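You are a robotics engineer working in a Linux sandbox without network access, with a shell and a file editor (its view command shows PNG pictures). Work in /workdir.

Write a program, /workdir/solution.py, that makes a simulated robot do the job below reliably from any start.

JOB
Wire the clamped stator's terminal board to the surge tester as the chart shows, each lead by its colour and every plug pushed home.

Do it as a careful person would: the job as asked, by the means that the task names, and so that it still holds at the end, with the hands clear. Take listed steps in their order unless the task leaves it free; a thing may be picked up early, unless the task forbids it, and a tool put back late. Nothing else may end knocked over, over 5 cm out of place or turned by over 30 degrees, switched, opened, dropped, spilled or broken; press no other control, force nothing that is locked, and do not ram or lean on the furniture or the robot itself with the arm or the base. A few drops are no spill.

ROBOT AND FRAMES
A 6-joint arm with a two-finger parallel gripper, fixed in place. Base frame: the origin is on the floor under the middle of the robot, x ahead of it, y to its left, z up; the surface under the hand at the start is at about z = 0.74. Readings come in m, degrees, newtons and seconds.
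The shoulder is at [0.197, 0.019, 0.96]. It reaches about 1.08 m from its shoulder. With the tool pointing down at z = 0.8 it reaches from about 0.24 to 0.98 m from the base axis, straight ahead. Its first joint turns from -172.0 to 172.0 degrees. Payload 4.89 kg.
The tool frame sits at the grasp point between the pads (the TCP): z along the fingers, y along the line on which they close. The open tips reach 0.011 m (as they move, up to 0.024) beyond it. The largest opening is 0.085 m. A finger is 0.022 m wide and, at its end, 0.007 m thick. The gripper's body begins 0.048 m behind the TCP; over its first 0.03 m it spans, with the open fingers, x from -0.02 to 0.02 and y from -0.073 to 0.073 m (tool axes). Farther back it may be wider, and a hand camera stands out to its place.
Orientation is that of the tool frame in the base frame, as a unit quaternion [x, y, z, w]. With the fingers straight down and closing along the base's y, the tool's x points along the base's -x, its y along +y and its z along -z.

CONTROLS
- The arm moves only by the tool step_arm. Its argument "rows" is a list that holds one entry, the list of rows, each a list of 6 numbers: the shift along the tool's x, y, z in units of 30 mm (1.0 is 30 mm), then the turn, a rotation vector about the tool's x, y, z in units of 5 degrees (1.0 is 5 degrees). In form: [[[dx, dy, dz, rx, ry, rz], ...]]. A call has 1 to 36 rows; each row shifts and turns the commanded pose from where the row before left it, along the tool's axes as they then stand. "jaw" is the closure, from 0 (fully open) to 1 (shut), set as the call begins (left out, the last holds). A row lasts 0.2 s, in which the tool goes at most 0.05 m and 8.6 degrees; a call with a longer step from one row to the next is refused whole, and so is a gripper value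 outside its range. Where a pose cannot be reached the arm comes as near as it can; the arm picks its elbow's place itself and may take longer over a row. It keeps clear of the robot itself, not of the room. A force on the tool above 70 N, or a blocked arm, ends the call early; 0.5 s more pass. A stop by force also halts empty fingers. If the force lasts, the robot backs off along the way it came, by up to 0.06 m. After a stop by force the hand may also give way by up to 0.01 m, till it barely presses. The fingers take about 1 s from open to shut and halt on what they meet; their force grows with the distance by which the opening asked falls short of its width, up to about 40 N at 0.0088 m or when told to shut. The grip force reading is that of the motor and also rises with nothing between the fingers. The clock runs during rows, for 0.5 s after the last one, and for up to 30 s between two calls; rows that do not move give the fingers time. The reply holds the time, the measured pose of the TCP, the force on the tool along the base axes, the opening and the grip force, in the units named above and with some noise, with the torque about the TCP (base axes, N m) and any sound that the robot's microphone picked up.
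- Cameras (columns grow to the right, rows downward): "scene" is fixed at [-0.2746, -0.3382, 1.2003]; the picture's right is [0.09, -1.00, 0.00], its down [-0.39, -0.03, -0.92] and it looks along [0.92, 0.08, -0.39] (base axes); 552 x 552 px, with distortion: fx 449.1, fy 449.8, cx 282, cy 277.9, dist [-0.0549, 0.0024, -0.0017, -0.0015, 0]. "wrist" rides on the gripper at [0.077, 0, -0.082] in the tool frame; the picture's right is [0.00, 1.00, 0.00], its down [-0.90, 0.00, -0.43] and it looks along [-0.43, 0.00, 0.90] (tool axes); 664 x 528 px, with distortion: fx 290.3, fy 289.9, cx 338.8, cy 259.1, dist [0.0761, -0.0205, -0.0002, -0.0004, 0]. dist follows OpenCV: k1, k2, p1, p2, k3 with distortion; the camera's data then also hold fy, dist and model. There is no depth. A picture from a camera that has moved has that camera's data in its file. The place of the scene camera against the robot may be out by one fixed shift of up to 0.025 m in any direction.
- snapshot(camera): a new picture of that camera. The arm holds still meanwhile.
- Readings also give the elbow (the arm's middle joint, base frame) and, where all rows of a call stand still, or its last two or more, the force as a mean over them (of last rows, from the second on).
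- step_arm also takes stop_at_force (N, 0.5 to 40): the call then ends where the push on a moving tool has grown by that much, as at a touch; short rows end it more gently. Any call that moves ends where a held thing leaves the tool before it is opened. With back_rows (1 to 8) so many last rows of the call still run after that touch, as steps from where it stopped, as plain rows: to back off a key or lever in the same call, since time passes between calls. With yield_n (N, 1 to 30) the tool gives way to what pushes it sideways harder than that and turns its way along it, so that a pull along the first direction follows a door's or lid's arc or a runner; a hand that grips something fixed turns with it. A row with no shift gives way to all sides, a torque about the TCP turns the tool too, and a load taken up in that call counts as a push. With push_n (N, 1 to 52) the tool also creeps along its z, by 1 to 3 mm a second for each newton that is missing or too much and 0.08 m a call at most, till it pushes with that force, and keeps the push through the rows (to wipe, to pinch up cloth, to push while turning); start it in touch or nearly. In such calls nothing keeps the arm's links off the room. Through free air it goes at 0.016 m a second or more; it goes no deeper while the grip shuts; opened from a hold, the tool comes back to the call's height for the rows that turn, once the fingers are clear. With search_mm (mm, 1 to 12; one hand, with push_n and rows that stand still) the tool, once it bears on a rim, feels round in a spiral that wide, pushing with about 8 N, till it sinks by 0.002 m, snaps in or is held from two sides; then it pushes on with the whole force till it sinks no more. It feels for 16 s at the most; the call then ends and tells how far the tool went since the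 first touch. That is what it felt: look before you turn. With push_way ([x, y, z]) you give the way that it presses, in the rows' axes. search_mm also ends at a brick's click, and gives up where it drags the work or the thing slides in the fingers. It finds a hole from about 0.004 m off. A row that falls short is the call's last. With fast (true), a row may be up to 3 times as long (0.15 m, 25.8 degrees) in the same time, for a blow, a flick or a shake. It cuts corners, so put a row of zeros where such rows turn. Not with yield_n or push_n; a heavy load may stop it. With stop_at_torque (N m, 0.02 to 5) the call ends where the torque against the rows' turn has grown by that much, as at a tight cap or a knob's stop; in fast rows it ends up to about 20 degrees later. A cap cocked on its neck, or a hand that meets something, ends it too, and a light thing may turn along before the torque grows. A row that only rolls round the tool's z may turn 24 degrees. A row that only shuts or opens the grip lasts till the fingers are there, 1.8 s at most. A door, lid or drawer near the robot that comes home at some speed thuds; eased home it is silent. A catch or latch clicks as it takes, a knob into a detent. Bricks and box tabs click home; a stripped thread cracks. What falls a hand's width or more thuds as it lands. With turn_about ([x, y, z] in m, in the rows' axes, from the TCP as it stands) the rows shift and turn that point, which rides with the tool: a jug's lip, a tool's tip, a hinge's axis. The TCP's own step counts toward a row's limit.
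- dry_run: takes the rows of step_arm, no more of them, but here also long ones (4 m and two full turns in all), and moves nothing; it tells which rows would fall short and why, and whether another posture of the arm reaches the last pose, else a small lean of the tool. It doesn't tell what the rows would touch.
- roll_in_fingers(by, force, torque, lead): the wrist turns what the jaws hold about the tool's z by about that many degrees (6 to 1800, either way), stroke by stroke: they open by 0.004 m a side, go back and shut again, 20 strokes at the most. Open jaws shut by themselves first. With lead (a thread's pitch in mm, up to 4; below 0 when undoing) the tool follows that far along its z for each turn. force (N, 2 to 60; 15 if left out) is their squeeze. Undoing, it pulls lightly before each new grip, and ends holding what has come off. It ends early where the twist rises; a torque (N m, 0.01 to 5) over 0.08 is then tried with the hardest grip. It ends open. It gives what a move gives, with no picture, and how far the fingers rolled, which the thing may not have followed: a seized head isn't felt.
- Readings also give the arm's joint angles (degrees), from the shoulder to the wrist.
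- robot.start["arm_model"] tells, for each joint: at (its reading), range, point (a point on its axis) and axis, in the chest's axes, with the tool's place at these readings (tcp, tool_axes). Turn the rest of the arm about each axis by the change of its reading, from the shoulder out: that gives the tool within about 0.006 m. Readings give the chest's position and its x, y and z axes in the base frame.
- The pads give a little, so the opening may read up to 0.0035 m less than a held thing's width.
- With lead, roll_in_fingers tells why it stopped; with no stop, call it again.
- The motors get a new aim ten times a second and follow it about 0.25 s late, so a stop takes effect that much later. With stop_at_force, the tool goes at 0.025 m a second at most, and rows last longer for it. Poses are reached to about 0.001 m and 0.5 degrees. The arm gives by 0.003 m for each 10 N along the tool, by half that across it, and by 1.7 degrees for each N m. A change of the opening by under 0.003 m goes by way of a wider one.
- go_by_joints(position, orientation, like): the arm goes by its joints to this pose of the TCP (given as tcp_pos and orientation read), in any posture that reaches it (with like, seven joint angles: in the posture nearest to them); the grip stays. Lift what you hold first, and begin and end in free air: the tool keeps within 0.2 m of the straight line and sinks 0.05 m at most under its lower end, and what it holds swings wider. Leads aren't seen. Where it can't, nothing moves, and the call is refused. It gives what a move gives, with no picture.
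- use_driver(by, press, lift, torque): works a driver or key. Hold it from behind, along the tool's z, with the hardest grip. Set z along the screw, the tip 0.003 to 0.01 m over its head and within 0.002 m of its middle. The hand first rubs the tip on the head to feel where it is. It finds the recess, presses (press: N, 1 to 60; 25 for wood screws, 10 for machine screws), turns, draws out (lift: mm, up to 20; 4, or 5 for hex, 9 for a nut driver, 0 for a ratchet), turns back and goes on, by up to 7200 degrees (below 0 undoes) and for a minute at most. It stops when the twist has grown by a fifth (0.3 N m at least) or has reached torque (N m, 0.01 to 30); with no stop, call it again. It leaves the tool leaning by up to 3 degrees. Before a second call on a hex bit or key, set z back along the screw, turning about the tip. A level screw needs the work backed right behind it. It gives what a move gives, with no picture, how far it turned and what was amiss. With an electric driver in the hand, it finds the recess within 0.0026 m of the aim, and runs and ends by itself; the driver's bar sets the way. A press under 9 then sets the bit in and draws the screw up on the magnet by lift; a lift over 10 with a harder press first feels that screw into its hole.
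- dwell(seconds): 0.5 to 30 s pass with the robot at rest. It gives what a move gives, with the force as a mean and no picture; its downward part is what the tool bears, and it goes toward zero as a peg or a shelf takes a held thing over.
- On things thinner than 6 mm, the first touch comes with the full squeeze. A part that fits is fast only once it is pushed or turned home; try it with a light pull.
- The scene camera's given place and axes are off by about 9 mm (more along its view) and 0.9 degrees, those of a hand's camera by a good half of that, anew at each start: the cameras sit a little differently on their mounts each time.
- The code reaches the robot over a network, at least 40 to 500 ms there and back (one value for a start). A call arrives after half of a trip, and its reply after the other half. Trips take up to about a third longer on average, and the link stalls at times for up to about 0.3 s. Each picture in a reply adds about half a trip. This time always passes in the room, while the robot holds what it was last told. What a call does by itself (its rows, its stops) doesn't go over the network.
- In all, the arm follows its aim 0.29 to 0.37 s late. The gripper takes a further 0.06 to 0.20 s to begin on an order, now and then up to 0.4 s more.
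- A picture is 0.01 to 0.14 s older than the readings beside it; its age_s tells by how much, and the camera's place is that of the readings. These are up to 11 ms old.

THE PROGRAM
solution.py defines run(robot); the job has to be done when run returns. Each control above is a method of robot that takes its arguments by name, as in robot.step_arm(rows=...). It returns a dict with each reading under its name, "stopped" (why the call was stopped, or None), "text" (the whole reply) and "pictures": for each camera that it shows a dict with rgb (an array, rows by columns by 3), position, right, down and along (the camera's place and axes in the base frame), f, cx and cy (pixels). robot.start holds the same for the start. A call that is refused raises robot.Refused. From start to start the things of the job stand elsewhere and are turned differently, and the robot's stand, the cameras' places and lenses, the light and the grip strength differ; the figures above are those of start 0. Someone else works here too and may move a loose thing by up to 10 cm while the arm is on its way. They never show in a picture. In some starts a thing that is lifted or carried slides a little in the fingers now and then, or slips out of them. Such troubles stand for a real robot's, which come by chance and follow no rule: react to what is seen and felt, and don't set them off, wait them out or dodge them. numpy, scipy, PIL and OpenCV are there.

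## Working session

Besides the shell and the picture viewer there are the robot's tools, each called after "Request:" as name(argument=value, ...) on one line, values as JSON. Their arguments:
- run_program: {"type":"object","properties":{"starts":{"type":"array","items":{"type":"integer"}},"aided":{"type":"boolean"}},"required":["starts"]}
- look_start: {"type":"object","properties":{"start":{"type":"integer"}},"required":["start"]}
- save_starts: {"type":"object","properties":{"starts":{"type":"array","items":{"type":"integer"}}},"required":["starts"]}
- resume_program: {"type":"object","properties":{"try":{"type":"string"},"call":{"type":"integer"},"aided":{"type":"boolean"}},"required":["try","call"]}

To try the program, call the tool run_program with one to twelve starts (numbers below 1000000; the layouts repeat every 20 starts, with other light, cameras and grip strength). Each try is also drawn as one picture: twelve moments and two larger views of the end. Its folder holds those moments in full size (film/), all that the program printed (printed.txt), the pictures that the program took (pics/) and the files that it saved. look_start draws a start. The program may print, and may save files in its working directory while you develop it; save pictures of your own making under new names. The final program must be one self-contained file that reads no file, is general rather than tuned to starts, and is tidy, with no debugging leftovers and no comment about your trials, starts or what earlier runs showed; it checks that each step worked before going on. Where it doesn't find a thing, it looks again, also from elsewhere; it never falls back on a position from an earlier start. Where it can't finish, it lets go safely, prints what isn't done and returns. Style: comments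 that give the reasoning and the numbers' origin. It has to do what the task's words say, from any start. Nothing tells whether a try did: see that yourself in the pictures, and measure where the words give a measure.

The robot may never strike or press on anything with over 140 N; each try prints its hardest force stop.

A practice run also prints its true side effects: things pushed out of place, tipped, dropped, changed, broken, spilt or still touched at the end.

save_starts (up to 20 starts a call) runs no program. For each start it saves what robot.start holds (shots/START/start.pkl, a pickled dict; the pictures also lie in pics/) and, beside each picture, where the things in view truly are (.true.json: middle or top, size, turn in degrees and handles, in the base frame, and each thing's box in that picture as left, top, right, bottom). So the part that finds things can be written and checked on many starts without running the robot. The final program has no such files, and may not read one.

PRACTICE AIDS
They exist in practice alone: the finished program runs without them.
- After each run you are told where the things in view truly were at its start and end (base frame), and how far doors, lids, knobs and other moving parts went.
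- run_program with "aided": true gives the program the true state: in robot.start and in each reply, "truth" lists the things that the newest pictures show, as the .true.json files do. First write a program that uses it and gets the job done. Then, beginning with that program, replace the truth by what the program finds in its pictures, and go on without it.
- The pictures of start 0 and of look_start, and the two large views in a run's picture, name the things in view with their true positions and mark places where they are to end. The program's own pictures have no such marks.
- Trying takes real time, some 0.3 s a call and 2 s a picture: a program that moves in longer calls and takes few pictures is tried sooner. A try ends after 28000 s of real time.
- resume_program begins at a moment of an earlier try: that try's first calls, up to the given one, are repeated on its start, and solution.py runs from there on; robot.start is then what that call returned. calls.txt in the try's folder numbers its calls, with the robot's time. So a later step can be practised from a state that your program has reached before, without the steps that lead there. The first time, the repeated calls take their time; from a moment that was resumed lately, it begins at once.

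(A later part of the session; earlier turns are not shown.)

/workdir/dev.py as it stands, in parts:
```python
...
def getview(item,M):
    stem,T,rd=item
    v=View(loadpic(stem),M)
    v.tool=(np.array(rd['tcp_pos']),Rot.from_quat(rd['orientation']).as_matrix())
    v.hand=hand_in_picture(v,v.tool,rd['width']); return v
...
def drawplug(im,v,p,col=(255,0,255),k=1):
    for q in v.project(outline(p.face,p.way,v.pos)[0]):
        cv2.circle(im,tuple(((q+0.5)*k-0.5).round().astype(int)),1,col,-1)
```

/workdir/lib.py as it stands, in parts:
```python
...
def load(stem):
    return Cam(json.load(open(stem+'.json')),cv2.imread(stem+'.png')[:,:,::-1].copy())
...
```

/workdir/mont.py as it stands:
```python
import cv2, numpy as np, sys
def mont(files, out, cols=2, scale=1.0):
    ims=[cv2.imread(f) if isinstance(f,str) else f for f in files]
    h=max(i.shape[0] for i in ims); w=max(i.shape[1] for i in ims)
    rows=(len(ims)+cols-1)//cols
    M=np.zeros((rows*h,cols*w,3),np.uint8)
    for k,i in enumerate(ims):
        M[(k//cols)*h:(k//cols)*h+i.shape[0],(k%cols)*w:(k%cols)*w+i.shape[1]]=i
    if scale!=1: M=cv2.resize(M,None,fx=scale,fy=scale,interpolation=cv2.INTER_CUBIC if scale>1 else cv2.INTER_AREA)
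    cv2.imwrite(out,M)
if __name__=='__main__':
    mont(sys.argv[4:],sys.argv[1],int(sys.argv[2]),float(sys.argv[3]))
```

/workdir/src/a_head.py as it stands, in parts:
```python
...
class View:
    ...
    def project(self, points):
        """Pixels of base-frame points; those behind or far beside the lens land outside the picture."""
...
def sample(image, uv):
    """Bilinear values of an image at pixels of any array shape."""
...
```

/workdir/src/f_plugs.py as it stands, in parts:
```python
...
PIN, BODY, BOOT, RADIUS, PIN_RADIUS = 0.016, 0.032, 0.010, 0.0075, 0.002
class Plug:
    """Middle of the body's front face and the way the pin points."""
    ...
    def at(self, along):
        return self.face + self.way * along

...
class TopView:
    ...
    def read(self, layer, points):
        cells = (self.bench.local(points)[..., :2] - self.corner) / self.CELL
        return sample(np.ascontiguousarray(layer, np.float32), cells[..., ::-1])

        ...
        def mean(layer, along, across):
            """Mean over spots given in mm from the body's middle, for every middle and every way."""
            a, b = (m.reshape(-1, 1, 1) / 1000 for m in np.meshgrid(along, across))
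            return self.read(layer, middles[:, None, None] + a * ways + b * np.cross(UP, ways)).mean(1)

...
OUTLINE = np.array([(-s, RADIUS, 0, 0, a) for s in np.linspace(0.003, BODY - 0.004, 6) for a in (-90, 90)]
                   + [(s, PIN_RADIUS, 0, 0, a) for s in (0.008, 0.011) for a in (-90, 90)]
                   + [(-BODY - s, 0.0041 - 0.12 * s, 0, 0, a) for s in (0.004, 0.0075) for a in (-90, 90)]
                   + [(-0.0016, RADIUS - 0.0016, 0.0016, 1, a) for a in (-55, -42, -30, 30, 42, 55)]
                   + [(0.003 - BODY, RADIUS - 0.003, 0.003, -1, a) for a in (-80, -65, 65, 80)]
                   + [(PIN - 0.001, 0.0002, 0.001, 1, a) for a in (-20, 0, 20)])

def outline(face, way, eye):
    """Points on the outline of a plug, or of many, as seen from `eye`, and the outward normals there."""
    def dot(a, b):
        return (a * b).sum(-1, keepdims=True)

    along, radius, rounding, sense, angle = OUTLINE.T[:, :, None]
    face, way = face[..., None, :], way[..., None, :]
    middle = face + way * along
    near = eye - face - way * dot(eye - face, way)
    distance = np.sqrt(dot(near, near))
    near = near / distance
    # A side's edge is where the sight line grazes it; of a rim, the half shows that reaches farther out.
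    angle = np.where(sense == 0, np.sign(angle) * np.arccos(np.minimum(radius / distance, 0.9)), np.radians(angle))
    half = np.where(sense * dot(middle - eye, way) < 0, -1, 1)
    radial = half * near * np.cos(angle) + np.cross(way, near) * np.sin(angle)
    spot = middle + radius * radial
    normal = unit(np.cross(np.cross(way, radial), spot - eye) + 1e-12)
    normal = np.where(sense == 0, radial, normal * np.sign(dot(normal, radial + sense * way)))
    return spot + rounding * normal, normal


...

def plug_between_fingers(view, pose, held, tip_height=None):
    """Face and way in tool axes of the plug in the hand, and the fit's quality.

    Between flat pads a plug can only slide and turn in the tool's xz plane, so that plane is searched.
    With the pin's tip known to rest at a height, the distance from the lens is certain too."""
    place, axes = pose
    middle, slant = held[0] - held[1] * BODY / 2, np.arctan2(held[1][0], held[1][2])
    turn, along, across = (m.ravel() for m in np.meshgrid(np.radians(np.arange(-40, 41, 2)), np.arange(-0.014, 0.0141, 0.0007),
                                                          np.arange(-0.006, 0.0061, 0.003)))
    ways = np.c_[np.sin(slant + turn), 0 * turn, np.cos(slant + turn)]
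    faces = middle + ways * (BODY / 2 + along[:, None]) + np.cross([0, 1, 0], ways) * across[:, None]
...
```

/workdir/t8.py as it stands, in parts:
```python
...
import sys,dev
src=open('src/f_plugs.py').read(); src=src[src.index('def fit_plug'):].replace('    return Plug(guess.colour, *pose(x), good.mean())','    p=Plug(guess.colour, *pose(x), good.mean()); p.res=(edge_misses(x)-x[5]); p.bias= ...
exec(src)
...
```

View /workdir/v/a.png

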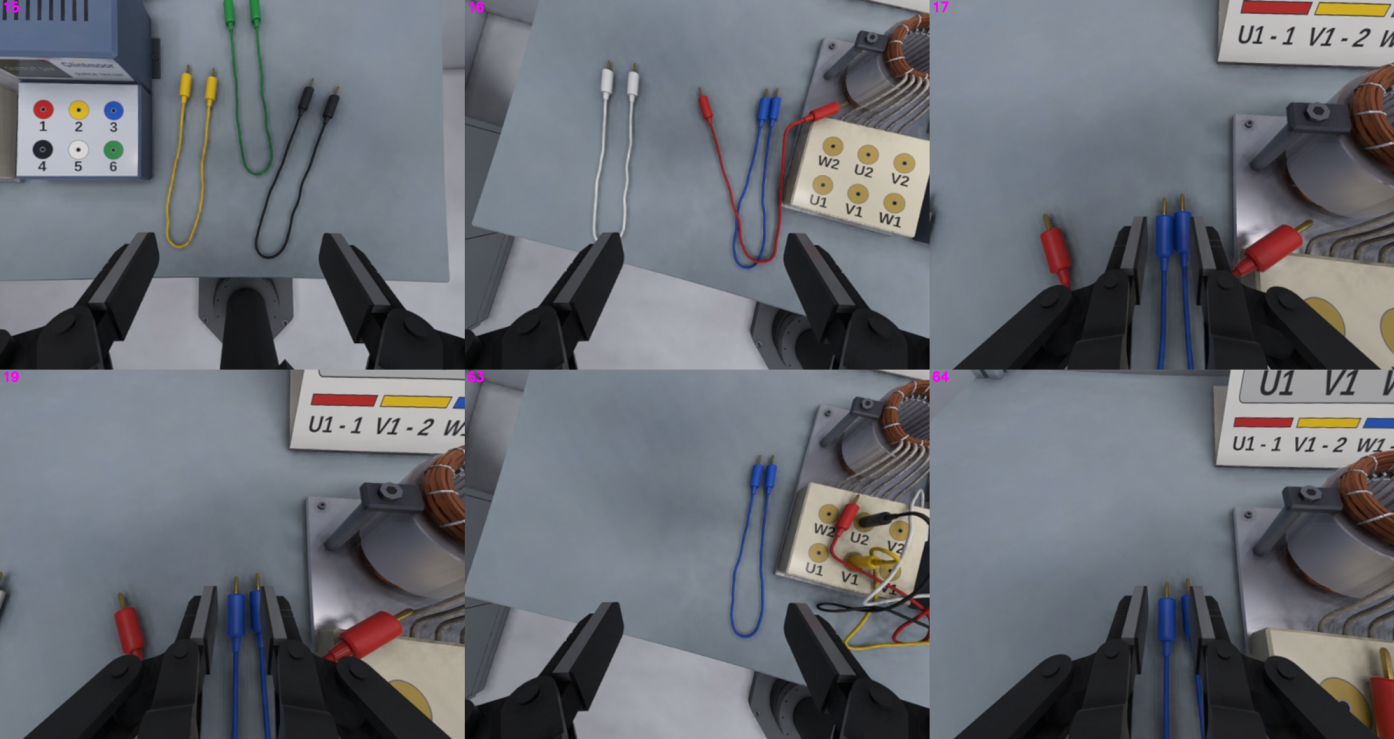

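```bash
cd /workdir && python3 - <<'E'
p='src/f_plugs.py'; s=open(p).read()
s=s[:s.index("\n\ndef plug_between_fingers")]
s=s.replace("def outline(face, way, eye):","def outline(face, way, eye, table=OUTLINE):").replace("= OUTLINE.T[:, :, None]","= table.T[:, :, None]")
s+='''

# For a held plug: places on its sides (along the axis, radius, weight), where a weight below 0 wants no edge, and its ends.
FLANKS = np.array([(s, PIN_RADIUS, 1) for s in np.arange(0.006, 0.0141, 0.001)] + [(s, PIN_RADIUS, -1) for s in np.arange(0.018, 0.0221, 0.001)]
                  + [(-s, 0.0073, 1) for s in np.arange(0.001, 0.0051, 0.001)] + [(s, 0.0073, -0.7) for s in np.arange(0.005, 0.0081, 0.001)]
                  + [(-BODY - s, 0.0041 - 0.12 * s, 1) for s in np.arange(0.004, 0.0096, 0.001)]
                  + [(-BODY - BOOT - s, 0.0031, -1) for s in np.arange(0.001, 0.0051, 0.001)])
ENDS = OUTLINE[OUTLINE[:, 3] != 0]


def plug_between_fingers(sights, held):
    """Face and way in tool axes of the plug in the hand, from pictures (view, tool pose) with different backgrounds.

    Between flat pads a plug can only slide and turn in the tool's xz plane, so that plane is searched.  An edge
    counts as far as it shows on both sides of the plug and in every picture, which one of the background does not."""
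    middle, slant = held[0] - held[1] * BODY / 2, np.arctan2(held[1][0], held[1][2])
    table = np.vstack([(s, r, 0, 0, a) for a in (-90, 90) for s, r, _ in FLANKS] + [ENDS])
    n = len(FLANKS)
    best = np.zeros(3)
    for spans, counts in (((0.75, 0.015, 0.006), (39, 41, 5)), ((0.06, 0.0015, 0.002), (13, 11, 9))):
        tries = np.array([m.ravel() for m in np.meshgrid(*(b + np.linspace(-s, s, c) for b, s, c in zip(best, spans, counts)))]).T
        ways = np.c_[np.sin(slant + tries[:, 0]), 0 * tries[:, 0], np.cos(slant + tries[:, 0])]
        faces = middle + ways * (BODY / 2 + tries[:, 1:2]) + np.cross([0, 1, 0], ways) * tries[:, 2:]
        edges = []
        for view, (place, axes) in sights:
            points, normals = outline(place + faces @ axes.T, ways @ axes.T, view.pos, table)
            inner, outer = (sample(view.tones, view.project(points + side * normals)) for side in (-0.0005, 0.0005))
            edges.append(np.sqrt(np.minimum(np.linalg.norm(outer - inner, axis=2) / (inner + outer + 60).sum(2), CAP) / CAP))
        edge = (np.min(edges, axis=0) + np.mean(edges, axis=0)) / 2
        score = np.minimum(edge[:, :n], edge[:, n:2 * n]) @ FLANKS[:, 2] + WE * edge[:, 2 * n:].sum(1)
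        score -= np.abs(tries) @ PRI
        best = tries[score.argmax()]
    return best, score.max()
CAP=0.08; WE=1.0; PRI=np.array([2,100,300])
'''
open(p,'w').write(s)
E
cat > t12.py <<'E'
from dev import *
import dev,pickle,itertools,sys,time
D=pickle.load(open('held.pkl','rb')); rng=np.random.default_rng(0)
G=[list(g) for _,g in itertools.groupby(D,key=lambda d:(d['run'],d['grp']))]
def test(sel,verbose):
  E=[]
  for g in G:
    S=[(lambda v:(v,v.tool))(getview(g[i]['item'],g[i]['M'])) for i in sel]; held=g[0]['held']; tr=g[1]['true'] or (0,0,0,0)
    th=np.arctan2(held[1][0],held[1][2]); dt=rng.uniform(-.4,.4); da=rng.uniform(-.005,.005)
    w=np.array([np.sin(th+dt),0,np.cos(th+dt)]); h=(held[0]-held[1]*BODY/2+held[1]*da+w*BODY/2,w)
    x,sc=plug_between_fingers(S,h)
    w2=np.array([np.sin(th+dt+x[0]),0,np.cos(th+dt+x[0])]); f=h[0]-w*BODY/2+w2*(BODY/2+x[1])+np.cross([0,1,0],w2)*x[2]
    ab=np.cross([0,1,0],held[1]); tip=f+w2*PIN-(held[0]+held[1]*PIN)
    e=(np.degrees(dt+x[0]),(tip@held[1]-tr[0])*1000,(tip@ab-tr[1])*1000,sc); E.append(e)
    if verbose and (abs(e[0])>3 or abs(e[2])>2): print(g[0]['run'][-7:],g[0]['k'],g[0]['col'],np.round(e,1),tr[2])
  E=np.array(E); print(sel,'med',np.median(E,0).round(1),'mad',np.median(np.abs(E-np.median(E,0)),0).round(1),'bad',(np.abs(E[:,0])>4).sum(),'min',E[:,3].min().round(1))
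t=time.time()
test([0,1],1); print(time.time()-t); test([1],1); test([0],0); test([2],0)
E
python3 t12.py
```

```text
_start0 14 green [19.1 -2.  11.  17.2] 0
_start0 33 yellow [-3.  -1.5  0.1 23.1] 1
_start0 42 white [ 2.  -2.2  2.7 24.6] 1
_start0 49 white [ 2.  -2.4  4.1 17.6] 3
_start4 43 red [-3.2 -1.  -0.  26.5] 1
_start4 59 black [-1.1  0.9 -2.5 22.9] 2
_start4 67 blue [ 6.4 -0.4  2.  27.9] 2
_start6 29 black [ 6.9  0.1 -0.7 27. ] 1
_start6 35 yellow [-8.  -0.9 -4.4 24.9] 10
_start6 56 white [ 1.6 -0.8  2.5 24.9] 1
_start6 70 green [-6.1  1.2 -3.8 29.2] 0
start12 29 black [-3.3 -1.1 -1.3 21.1] 1
[0, 1] med [-0.2 -0.9  0.4 25.3] mad [1.5 0.5 0.9 3. ] bad 5 min 17.0
54.28154158592224
_start0 14 green [26.1 -2.7 14.  19.6] 0
_start0 23 blue [-3.1 -1.2 -0.1 27. ] 1
_start0 33 yellow [-23.1  -4.3  -8.6  23.3] 1
_start0 42 white [ 2.3 -2.1  2.5 26.9] 1
_start0 59 black [19.4 -3.   8.3 26.1] 0
_start0 69 green [10.7 -0.9  4.3 25.7] 0
_start4 22 black [10.3 -0.9  4.8 22.1] 1
_start4 59 black [ 1.1  2.4 -5.3 22.9] 2
_start6 8 red [ 3.2 -0.7  1.5 28.7] 0
_start6 29 black [18.1 -1.2  6.6 25.5] 1
_start6 35 yellow [-9.4 -1.2 -4.2 23.5] 10
_start6 56 white [-1.8 -1.9  3.5 24.6] 1
_start6 63 black [ 3.3 -1.   2.7 28. ] 1
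_start6 70 green [-4.7  1.4 -3.1 28.9] 0
start12 41 white [-6.4  0.4 -3.7 18.3] 0
[1] med [-0.3 -0.9  0.7 25.7] mad [1.6 0.5 1.1 2.8] bad 9 min 18.3
[0] med [-0.6 -1.   0.4 25.7] mad [1.7 0.5 1.4 2.6] bad 10 min 18.3
[2] med [-1.7 -1.   0.2 26.8] mad [1.5 0.7 0.9 1.9] bad 9 min 18.6
```

```bash
cd /workdir && cat > t13.py <<'E'
from dev import *
import pickle,sys
D=pickle.load(open('held.pkl','rb')); ims=[]
for a in sys.argv[1:]:
    r,k=a.split(':')
    for d in D:
        if d['run'].endswith('start'+r) and d['k'] in (int(k),int(k)+1):
            v=getview(d['item'],d['M']); place,axes=v.tool; nom=Plug('',place+axes@d['held'][0],axes@d['held'][1])
            im=cv2.resize(v.rgb,None,fx=3,fy=3,interpolation=cv2.INTER_CUBIC); drawplug(im,v,nom,k=3)
            x,y=(v.project(nom.at(-0.013))*3).astype(int); ims.append(im[y-250:y+270,x-80:x+80,::-1])
mont(ims,'v/a.png',10)
E
python3 t13.py 0:14 4:67 6:29 6:70 0:59 0:33 0:69 4:22 12:41 6:35
```

```text
(no output)
```

View /workdir/v/a.png

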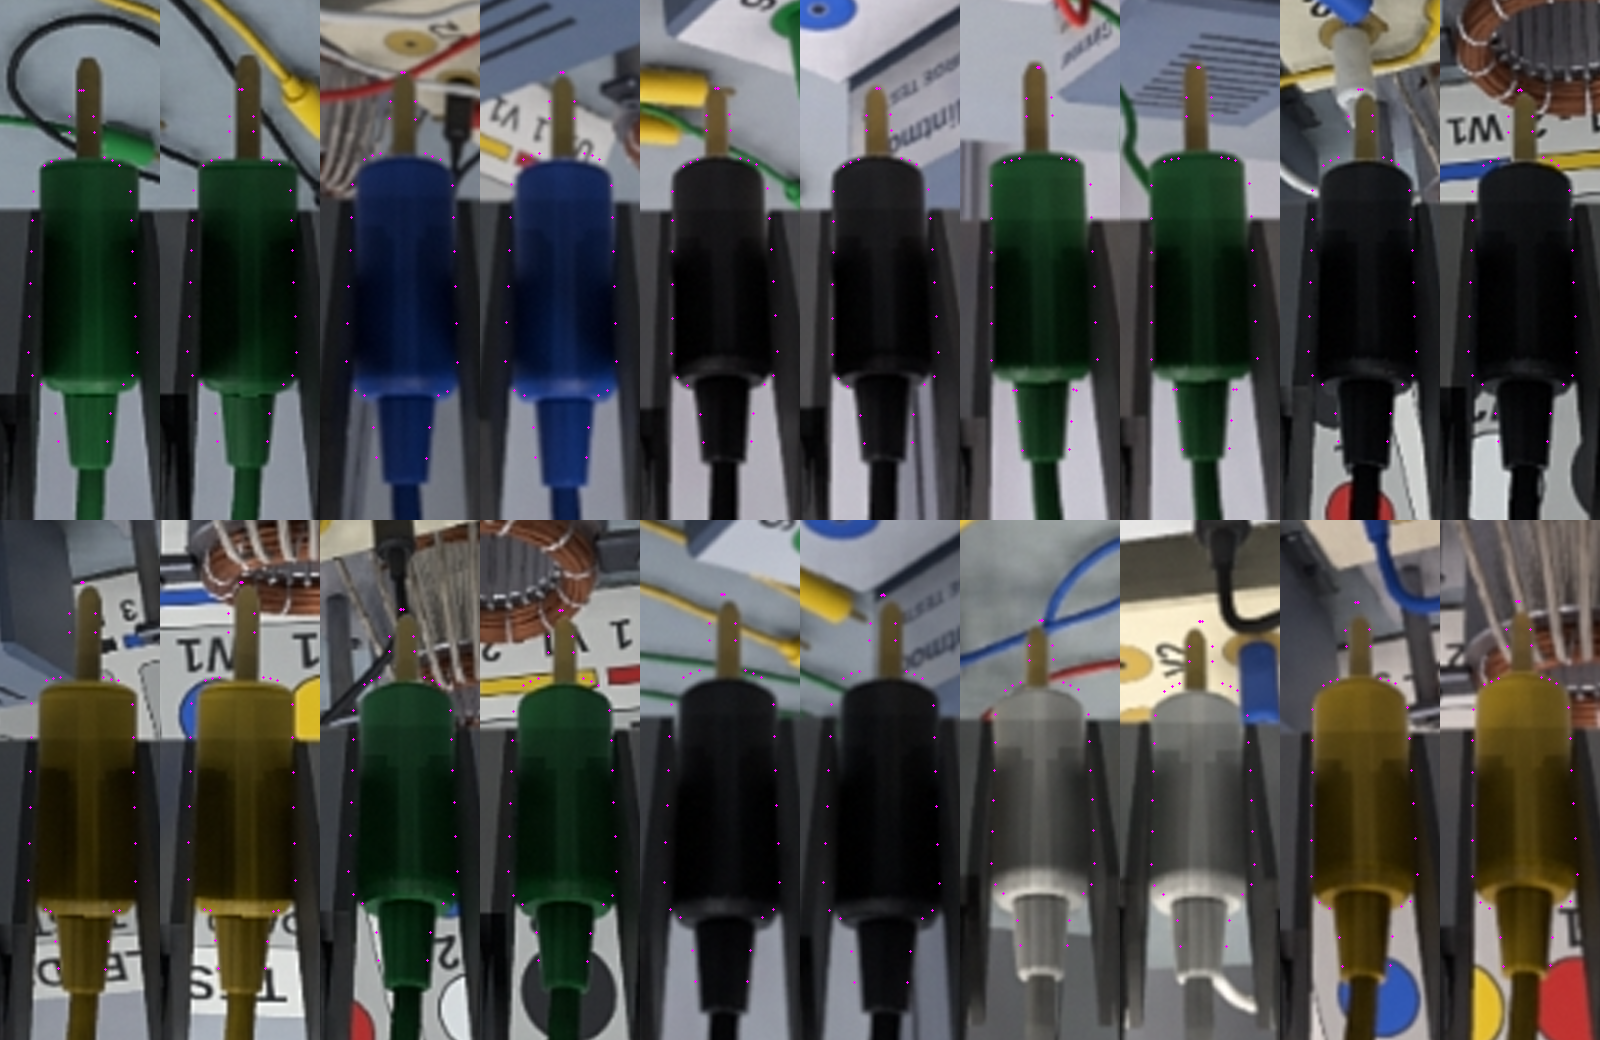

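```bash
cd /workdir && cat > t14.py <<'E'
from dev import *
import pickle
D=pickle.load(open('held.pkl','rb')); acc=[]; offs={}
S=np.arange(0.024,-0.052,-0.0001); Y=np.arange(-0.011,0.01101,0.0001)
for d in D:
    if not d['true'] or d['true'][2]>1 or d['held'][1][0]>0.52: continue
    v=getview(d['item'],d['M']); place,axes=v.tool; f,w=d['held']; f=f+w*d['true'][0]+np.cross([0,1,0],w)*d['true'][1]
    pts=f+S[:,None,None]*w+Y[None,:,None]*np.array([0,1,0])
    im=sample(v.tones,v.project(place+pts@axes.T)); g=np.linalg.norm(np.concatenate(np.gradient(im,axis=(0,1)),-1),axis=-1)/(im.sum(2)+30)
    g=np.sqrt(np.minimum(g,0.02))
    rows=((S>0.006)&(S<0.013))|((S<-0.036)&(S>-0.048)); pr=g[rows].mean(0); pr-=pr.mean()
    k=max(range(-15,16),key=lambda k:(np.roll(pr,-k)*np.roll(pr,-k)[::-1])[50:-50].sum())
    offs.setdefault(d['run'][-7:],[]).append(k/10); acc.append(np.roll(g,-k,1)); last=(v,Plug('',place+axes@f,axes@w),place,axes,f,w)
for r in offs: print(r,offs[r][::2])
A=np.mean(acc,0); A=(255*(A-A.min())/(A.max()-A.min())).astype(np.uint8); A=cv2.cvtColor(cv2.resize(A,None,fx=2,fy=2),cv2.COLOR_GRAY2BGR)
v,p,place,axes,f,w=last
pts=(outline(p.face,p.way,v.pos)[0]-place)@axes; eye=(v.pos-place)@axes; nrm=np.cross([0,1,0],w)
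q=eye+(pts-eye)*(((f-eye)@nrm)/((pts-eye)@nrm))[:,None]-f
for s,y in zip(q@w,q[:,1]): cv2.circle(A,(int((y+0.011)*20000),int((0.024-s)*20000)),3,(255,0,255),-1)
for s in range(-50,25,5): cv2.putText(A,str(s),(0,int((24-s)*20)+4),0,0.5,(0,255,0)); cv2.line(A,(35,(24-s)*20),(50,(24-s)*20),(0,255,0))
cv2.imwrite('v/a.png',cv2.rotate(A,cv2.ROTATE_90_COUNTERCLOCKWISE))
E
python3 t14.py
```

```text
_start0 [0.2, 0.4, 0.0, -0.1, 0.5, 0.8]
_start4 [0.3, 0.2, 0.9, 0.3, 0.1, 0.2, 0.3, 0.4, 0.7]
_start6 [0.7, 0.8, 0.7, -0.5, 0.6, -1.5, 0.2, 0.3]
start12 [-0.1, 0.5, 0.4, -0.5, -0.7]
```

View /workdir/v/a.png

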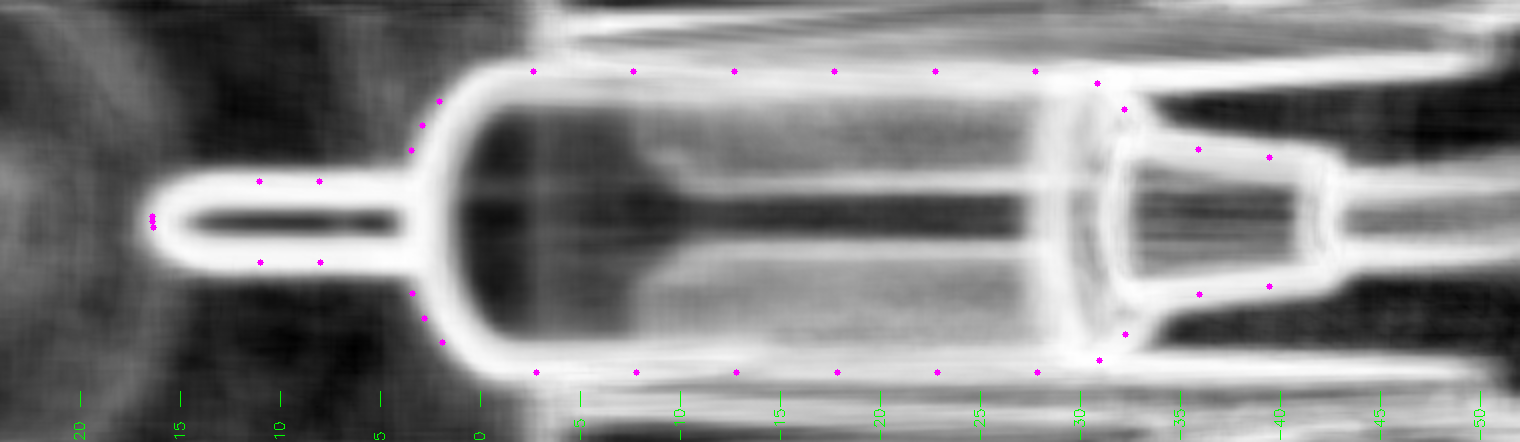

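```bash
cd /workdir && python3 - <<'E'
p='src/f_plugs.py'; s=open(p).read()
s=s[:s.index("\n\n# For a held plug")]
s+='''

# Spots on one side of a held plug, as in OUTLINE, and their weights; a weight below 0 wants no edge there.
FLANK = np.array([(s / 1000, PIN_RADIUS, 0, 0, 90, 0.7) for s in range(6, 14)]
                 + [(s / 1000, PIN_RADIUS, 0, 0, 90, -0.7) for s in range(18, 22)]
                 + [(-s / 1000, 0.0072, 0, 0, 90, 0.5) for s in range(1, 5)]
                 + [(-BODY - s / 1000, 0.0041 - 0.00012 * s, 0, 0, 90, 0.7) for s in range(4, 10)]
                 + [(-BODY - BOOT - s / 1000, 0.0033, 0, 0, 90, -0.5) for s in range(2, 5)]
                 + [(PIN - 0.002, 0.0001, 0.002, 1, a, 1.5) for a in (0, 30)]
                 + [(-0.0016, RADIUS - 0.0018, 0.0016, 1, a, 1.2) for a in (28, 40, 52, 65)]
                 + [(0.003 - BODY, RADIUS - 0.003, 0.003, -1, a, 0.7) for a in (60, 75)]
                 + [(0.0003 - BODY - BOOT, 0.0025, 0.0003, -1, a, 0.8) for a in (50, 65)])


def plug_between_fingers(sights, held):
    """Face and way in tool axes of the plug in the hand, from pictures (view, tool pose) with different backgrounds.

    Between flat pads a plug can only slide and turn in the tool's xz plane, so that plane is searched.  An edge
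    counts as far as it shows on both sides of the plug and in every picture, which one of the background does not."""
    middle, slant = held[0] - held[1] * BODY / 2, np.arctan2(held[1][0], held[1][2])
    table = np.vstack([FLANK[:, :5], FLANK[:, :5] * [1, 1, 1, 1, -1]])
    camera, (place, axes) = sights[0]
    best = np.zeros(4)   # turn, slide along the axis, across it, and sideways with the fingers
    for spans, counts in (((0, 0, 0, 0.002), (1, 1, 1, 41)), ((0.72, 0.014, 0.004, 0), (37, 41, 5, 1)),
                          ((0, 0, 0, 0.001), (1, 1, 1, 21)), ((0.06, 0.0015, 0.002, 0), (13, 11, 9, 1))):
        tries = np.array([m.ravel() for m in np.meshgrid(*(b + np.linspace(-s, s, c) for b, s, c in zip(best, spans, counts)))]).T
        ways = np.c_[np.sin(slant + tries[:, 0]), 0 * tries[:, 0], np.cos(slant + tries[:, 0])]
        faces = middle + ways * (BODY / 2 + tries[:, 1:2]) + np.cross([0, 1, 0], ways) * tries[:, 2:3] + [0, 1, 0] * tries[:, 3:]
        points, normals = outline(place + faces @ axes.T, ways @ axes.T, camera.pos, table)
        pixels = [camera.project(points + side * normals) for side in (-SP, SP)]
        edges = []
        for view, _ in sights:
            inner, outer = (sample(view.tones, uv) for uv in pixels)
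            edges.append(np.tanh(np.linalg.norm(outer - inner, axis=2) / (inner + outer + 60).sum(2) / CAP) ** PW)
        edge = (np.min(edges, axis=0) + np.mean(edges, axis=0)) / 2
        score = np.minimum(*np.split(edge, 2, axis=1)) @ FLANK[:, 5] - np.abs(tries) @ PRI
        k = score.argmax()
        best = tries[k]
    return best, score[k]
CAP=0.08; PW=0.6; SP=0.0004; PRI=np.array([1,50,200,0])
'''
open(p,'w').write(s)
s=open('t12.py').read()
s=s[:s.index('t=time.time()')].replace("E.append(e)","E.append(e) if (g[0]['run'][-2:],g[0]['k']) not in (('t0',14),('t6',35)) else print('   slip',np.round(e,1)) if verbose else 0")
s+='''
for cap,pw,sp in ((0.08,0.6,0.0004),(0.15,0.5,0.0004),(0.05,1,0.0003)):
    dev.CAP,dev.PW,dev.SP=cap,pw,sp; print(cap,pw,sp); test([0,1],cap==0.08); test([1],0)
'''
open('t12.py','w').write(s)
E
time python3 t12.py
```

```text
0.08 0.6 0.0004
   slip [23.7 -3.5 14.1 19.1]
_start0 14 green [23.7 -3.5 14.1 19.1] 0
_start0 33 yellow [ 7.8 -1.5  5.5 18.7] 1
_start4 59 black [-2.4  0.4 -2.1 19.7] 2
_start4 67 blue [ 3.5 -0.3  2.3 19.2] 2
_start6 20 blue [-3.5 -0.8  0.9 19.1] 1
   slip [-9.9 -1.  -5.5 16.7]
_start6 35 yellow [-9.9 -1.  -5.5 16.7] 10
_start6 50 red [-4.4 -1.  -1.  18.1] 1
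start12 41 white [-3.3  0.5 -1.7 14. ] 0
[0, 1] med [-0.8 -0.6 -0.4 18.9] mad [1.2 0.6 0.4 1. ] bad 2 min 13.0
[1] med [-1.  -0.5 -0.  18.9] mad [1.  0.5 0.8 1.1] bad 4 min 12.9
0.15 0.5 0.0004
[0, 1] med [-0.9 -0.6 -0.4 15.9] mad [1.1 0.4 0.5 1.1] bad 3 min 10.5
[1] med [-0.8 -0.5 -0.1 16.4] mad [1.3 0.5 0.7 1.1] bad 3 min 10.4
0.05 1 0.0003
[0, 1] med [-1.  -0.6 -0.3 18.9] mad [1.3 0.5 0.5 1.3] bad 2 min 12.3
[1] med [-1.5 -0.4 -0.2 19.2] mad [1.1 0.4 0.6 1.3] bad 2 min 12.1
real	2m13.720s
user	2m2.514s
sys	0m13.697s
```

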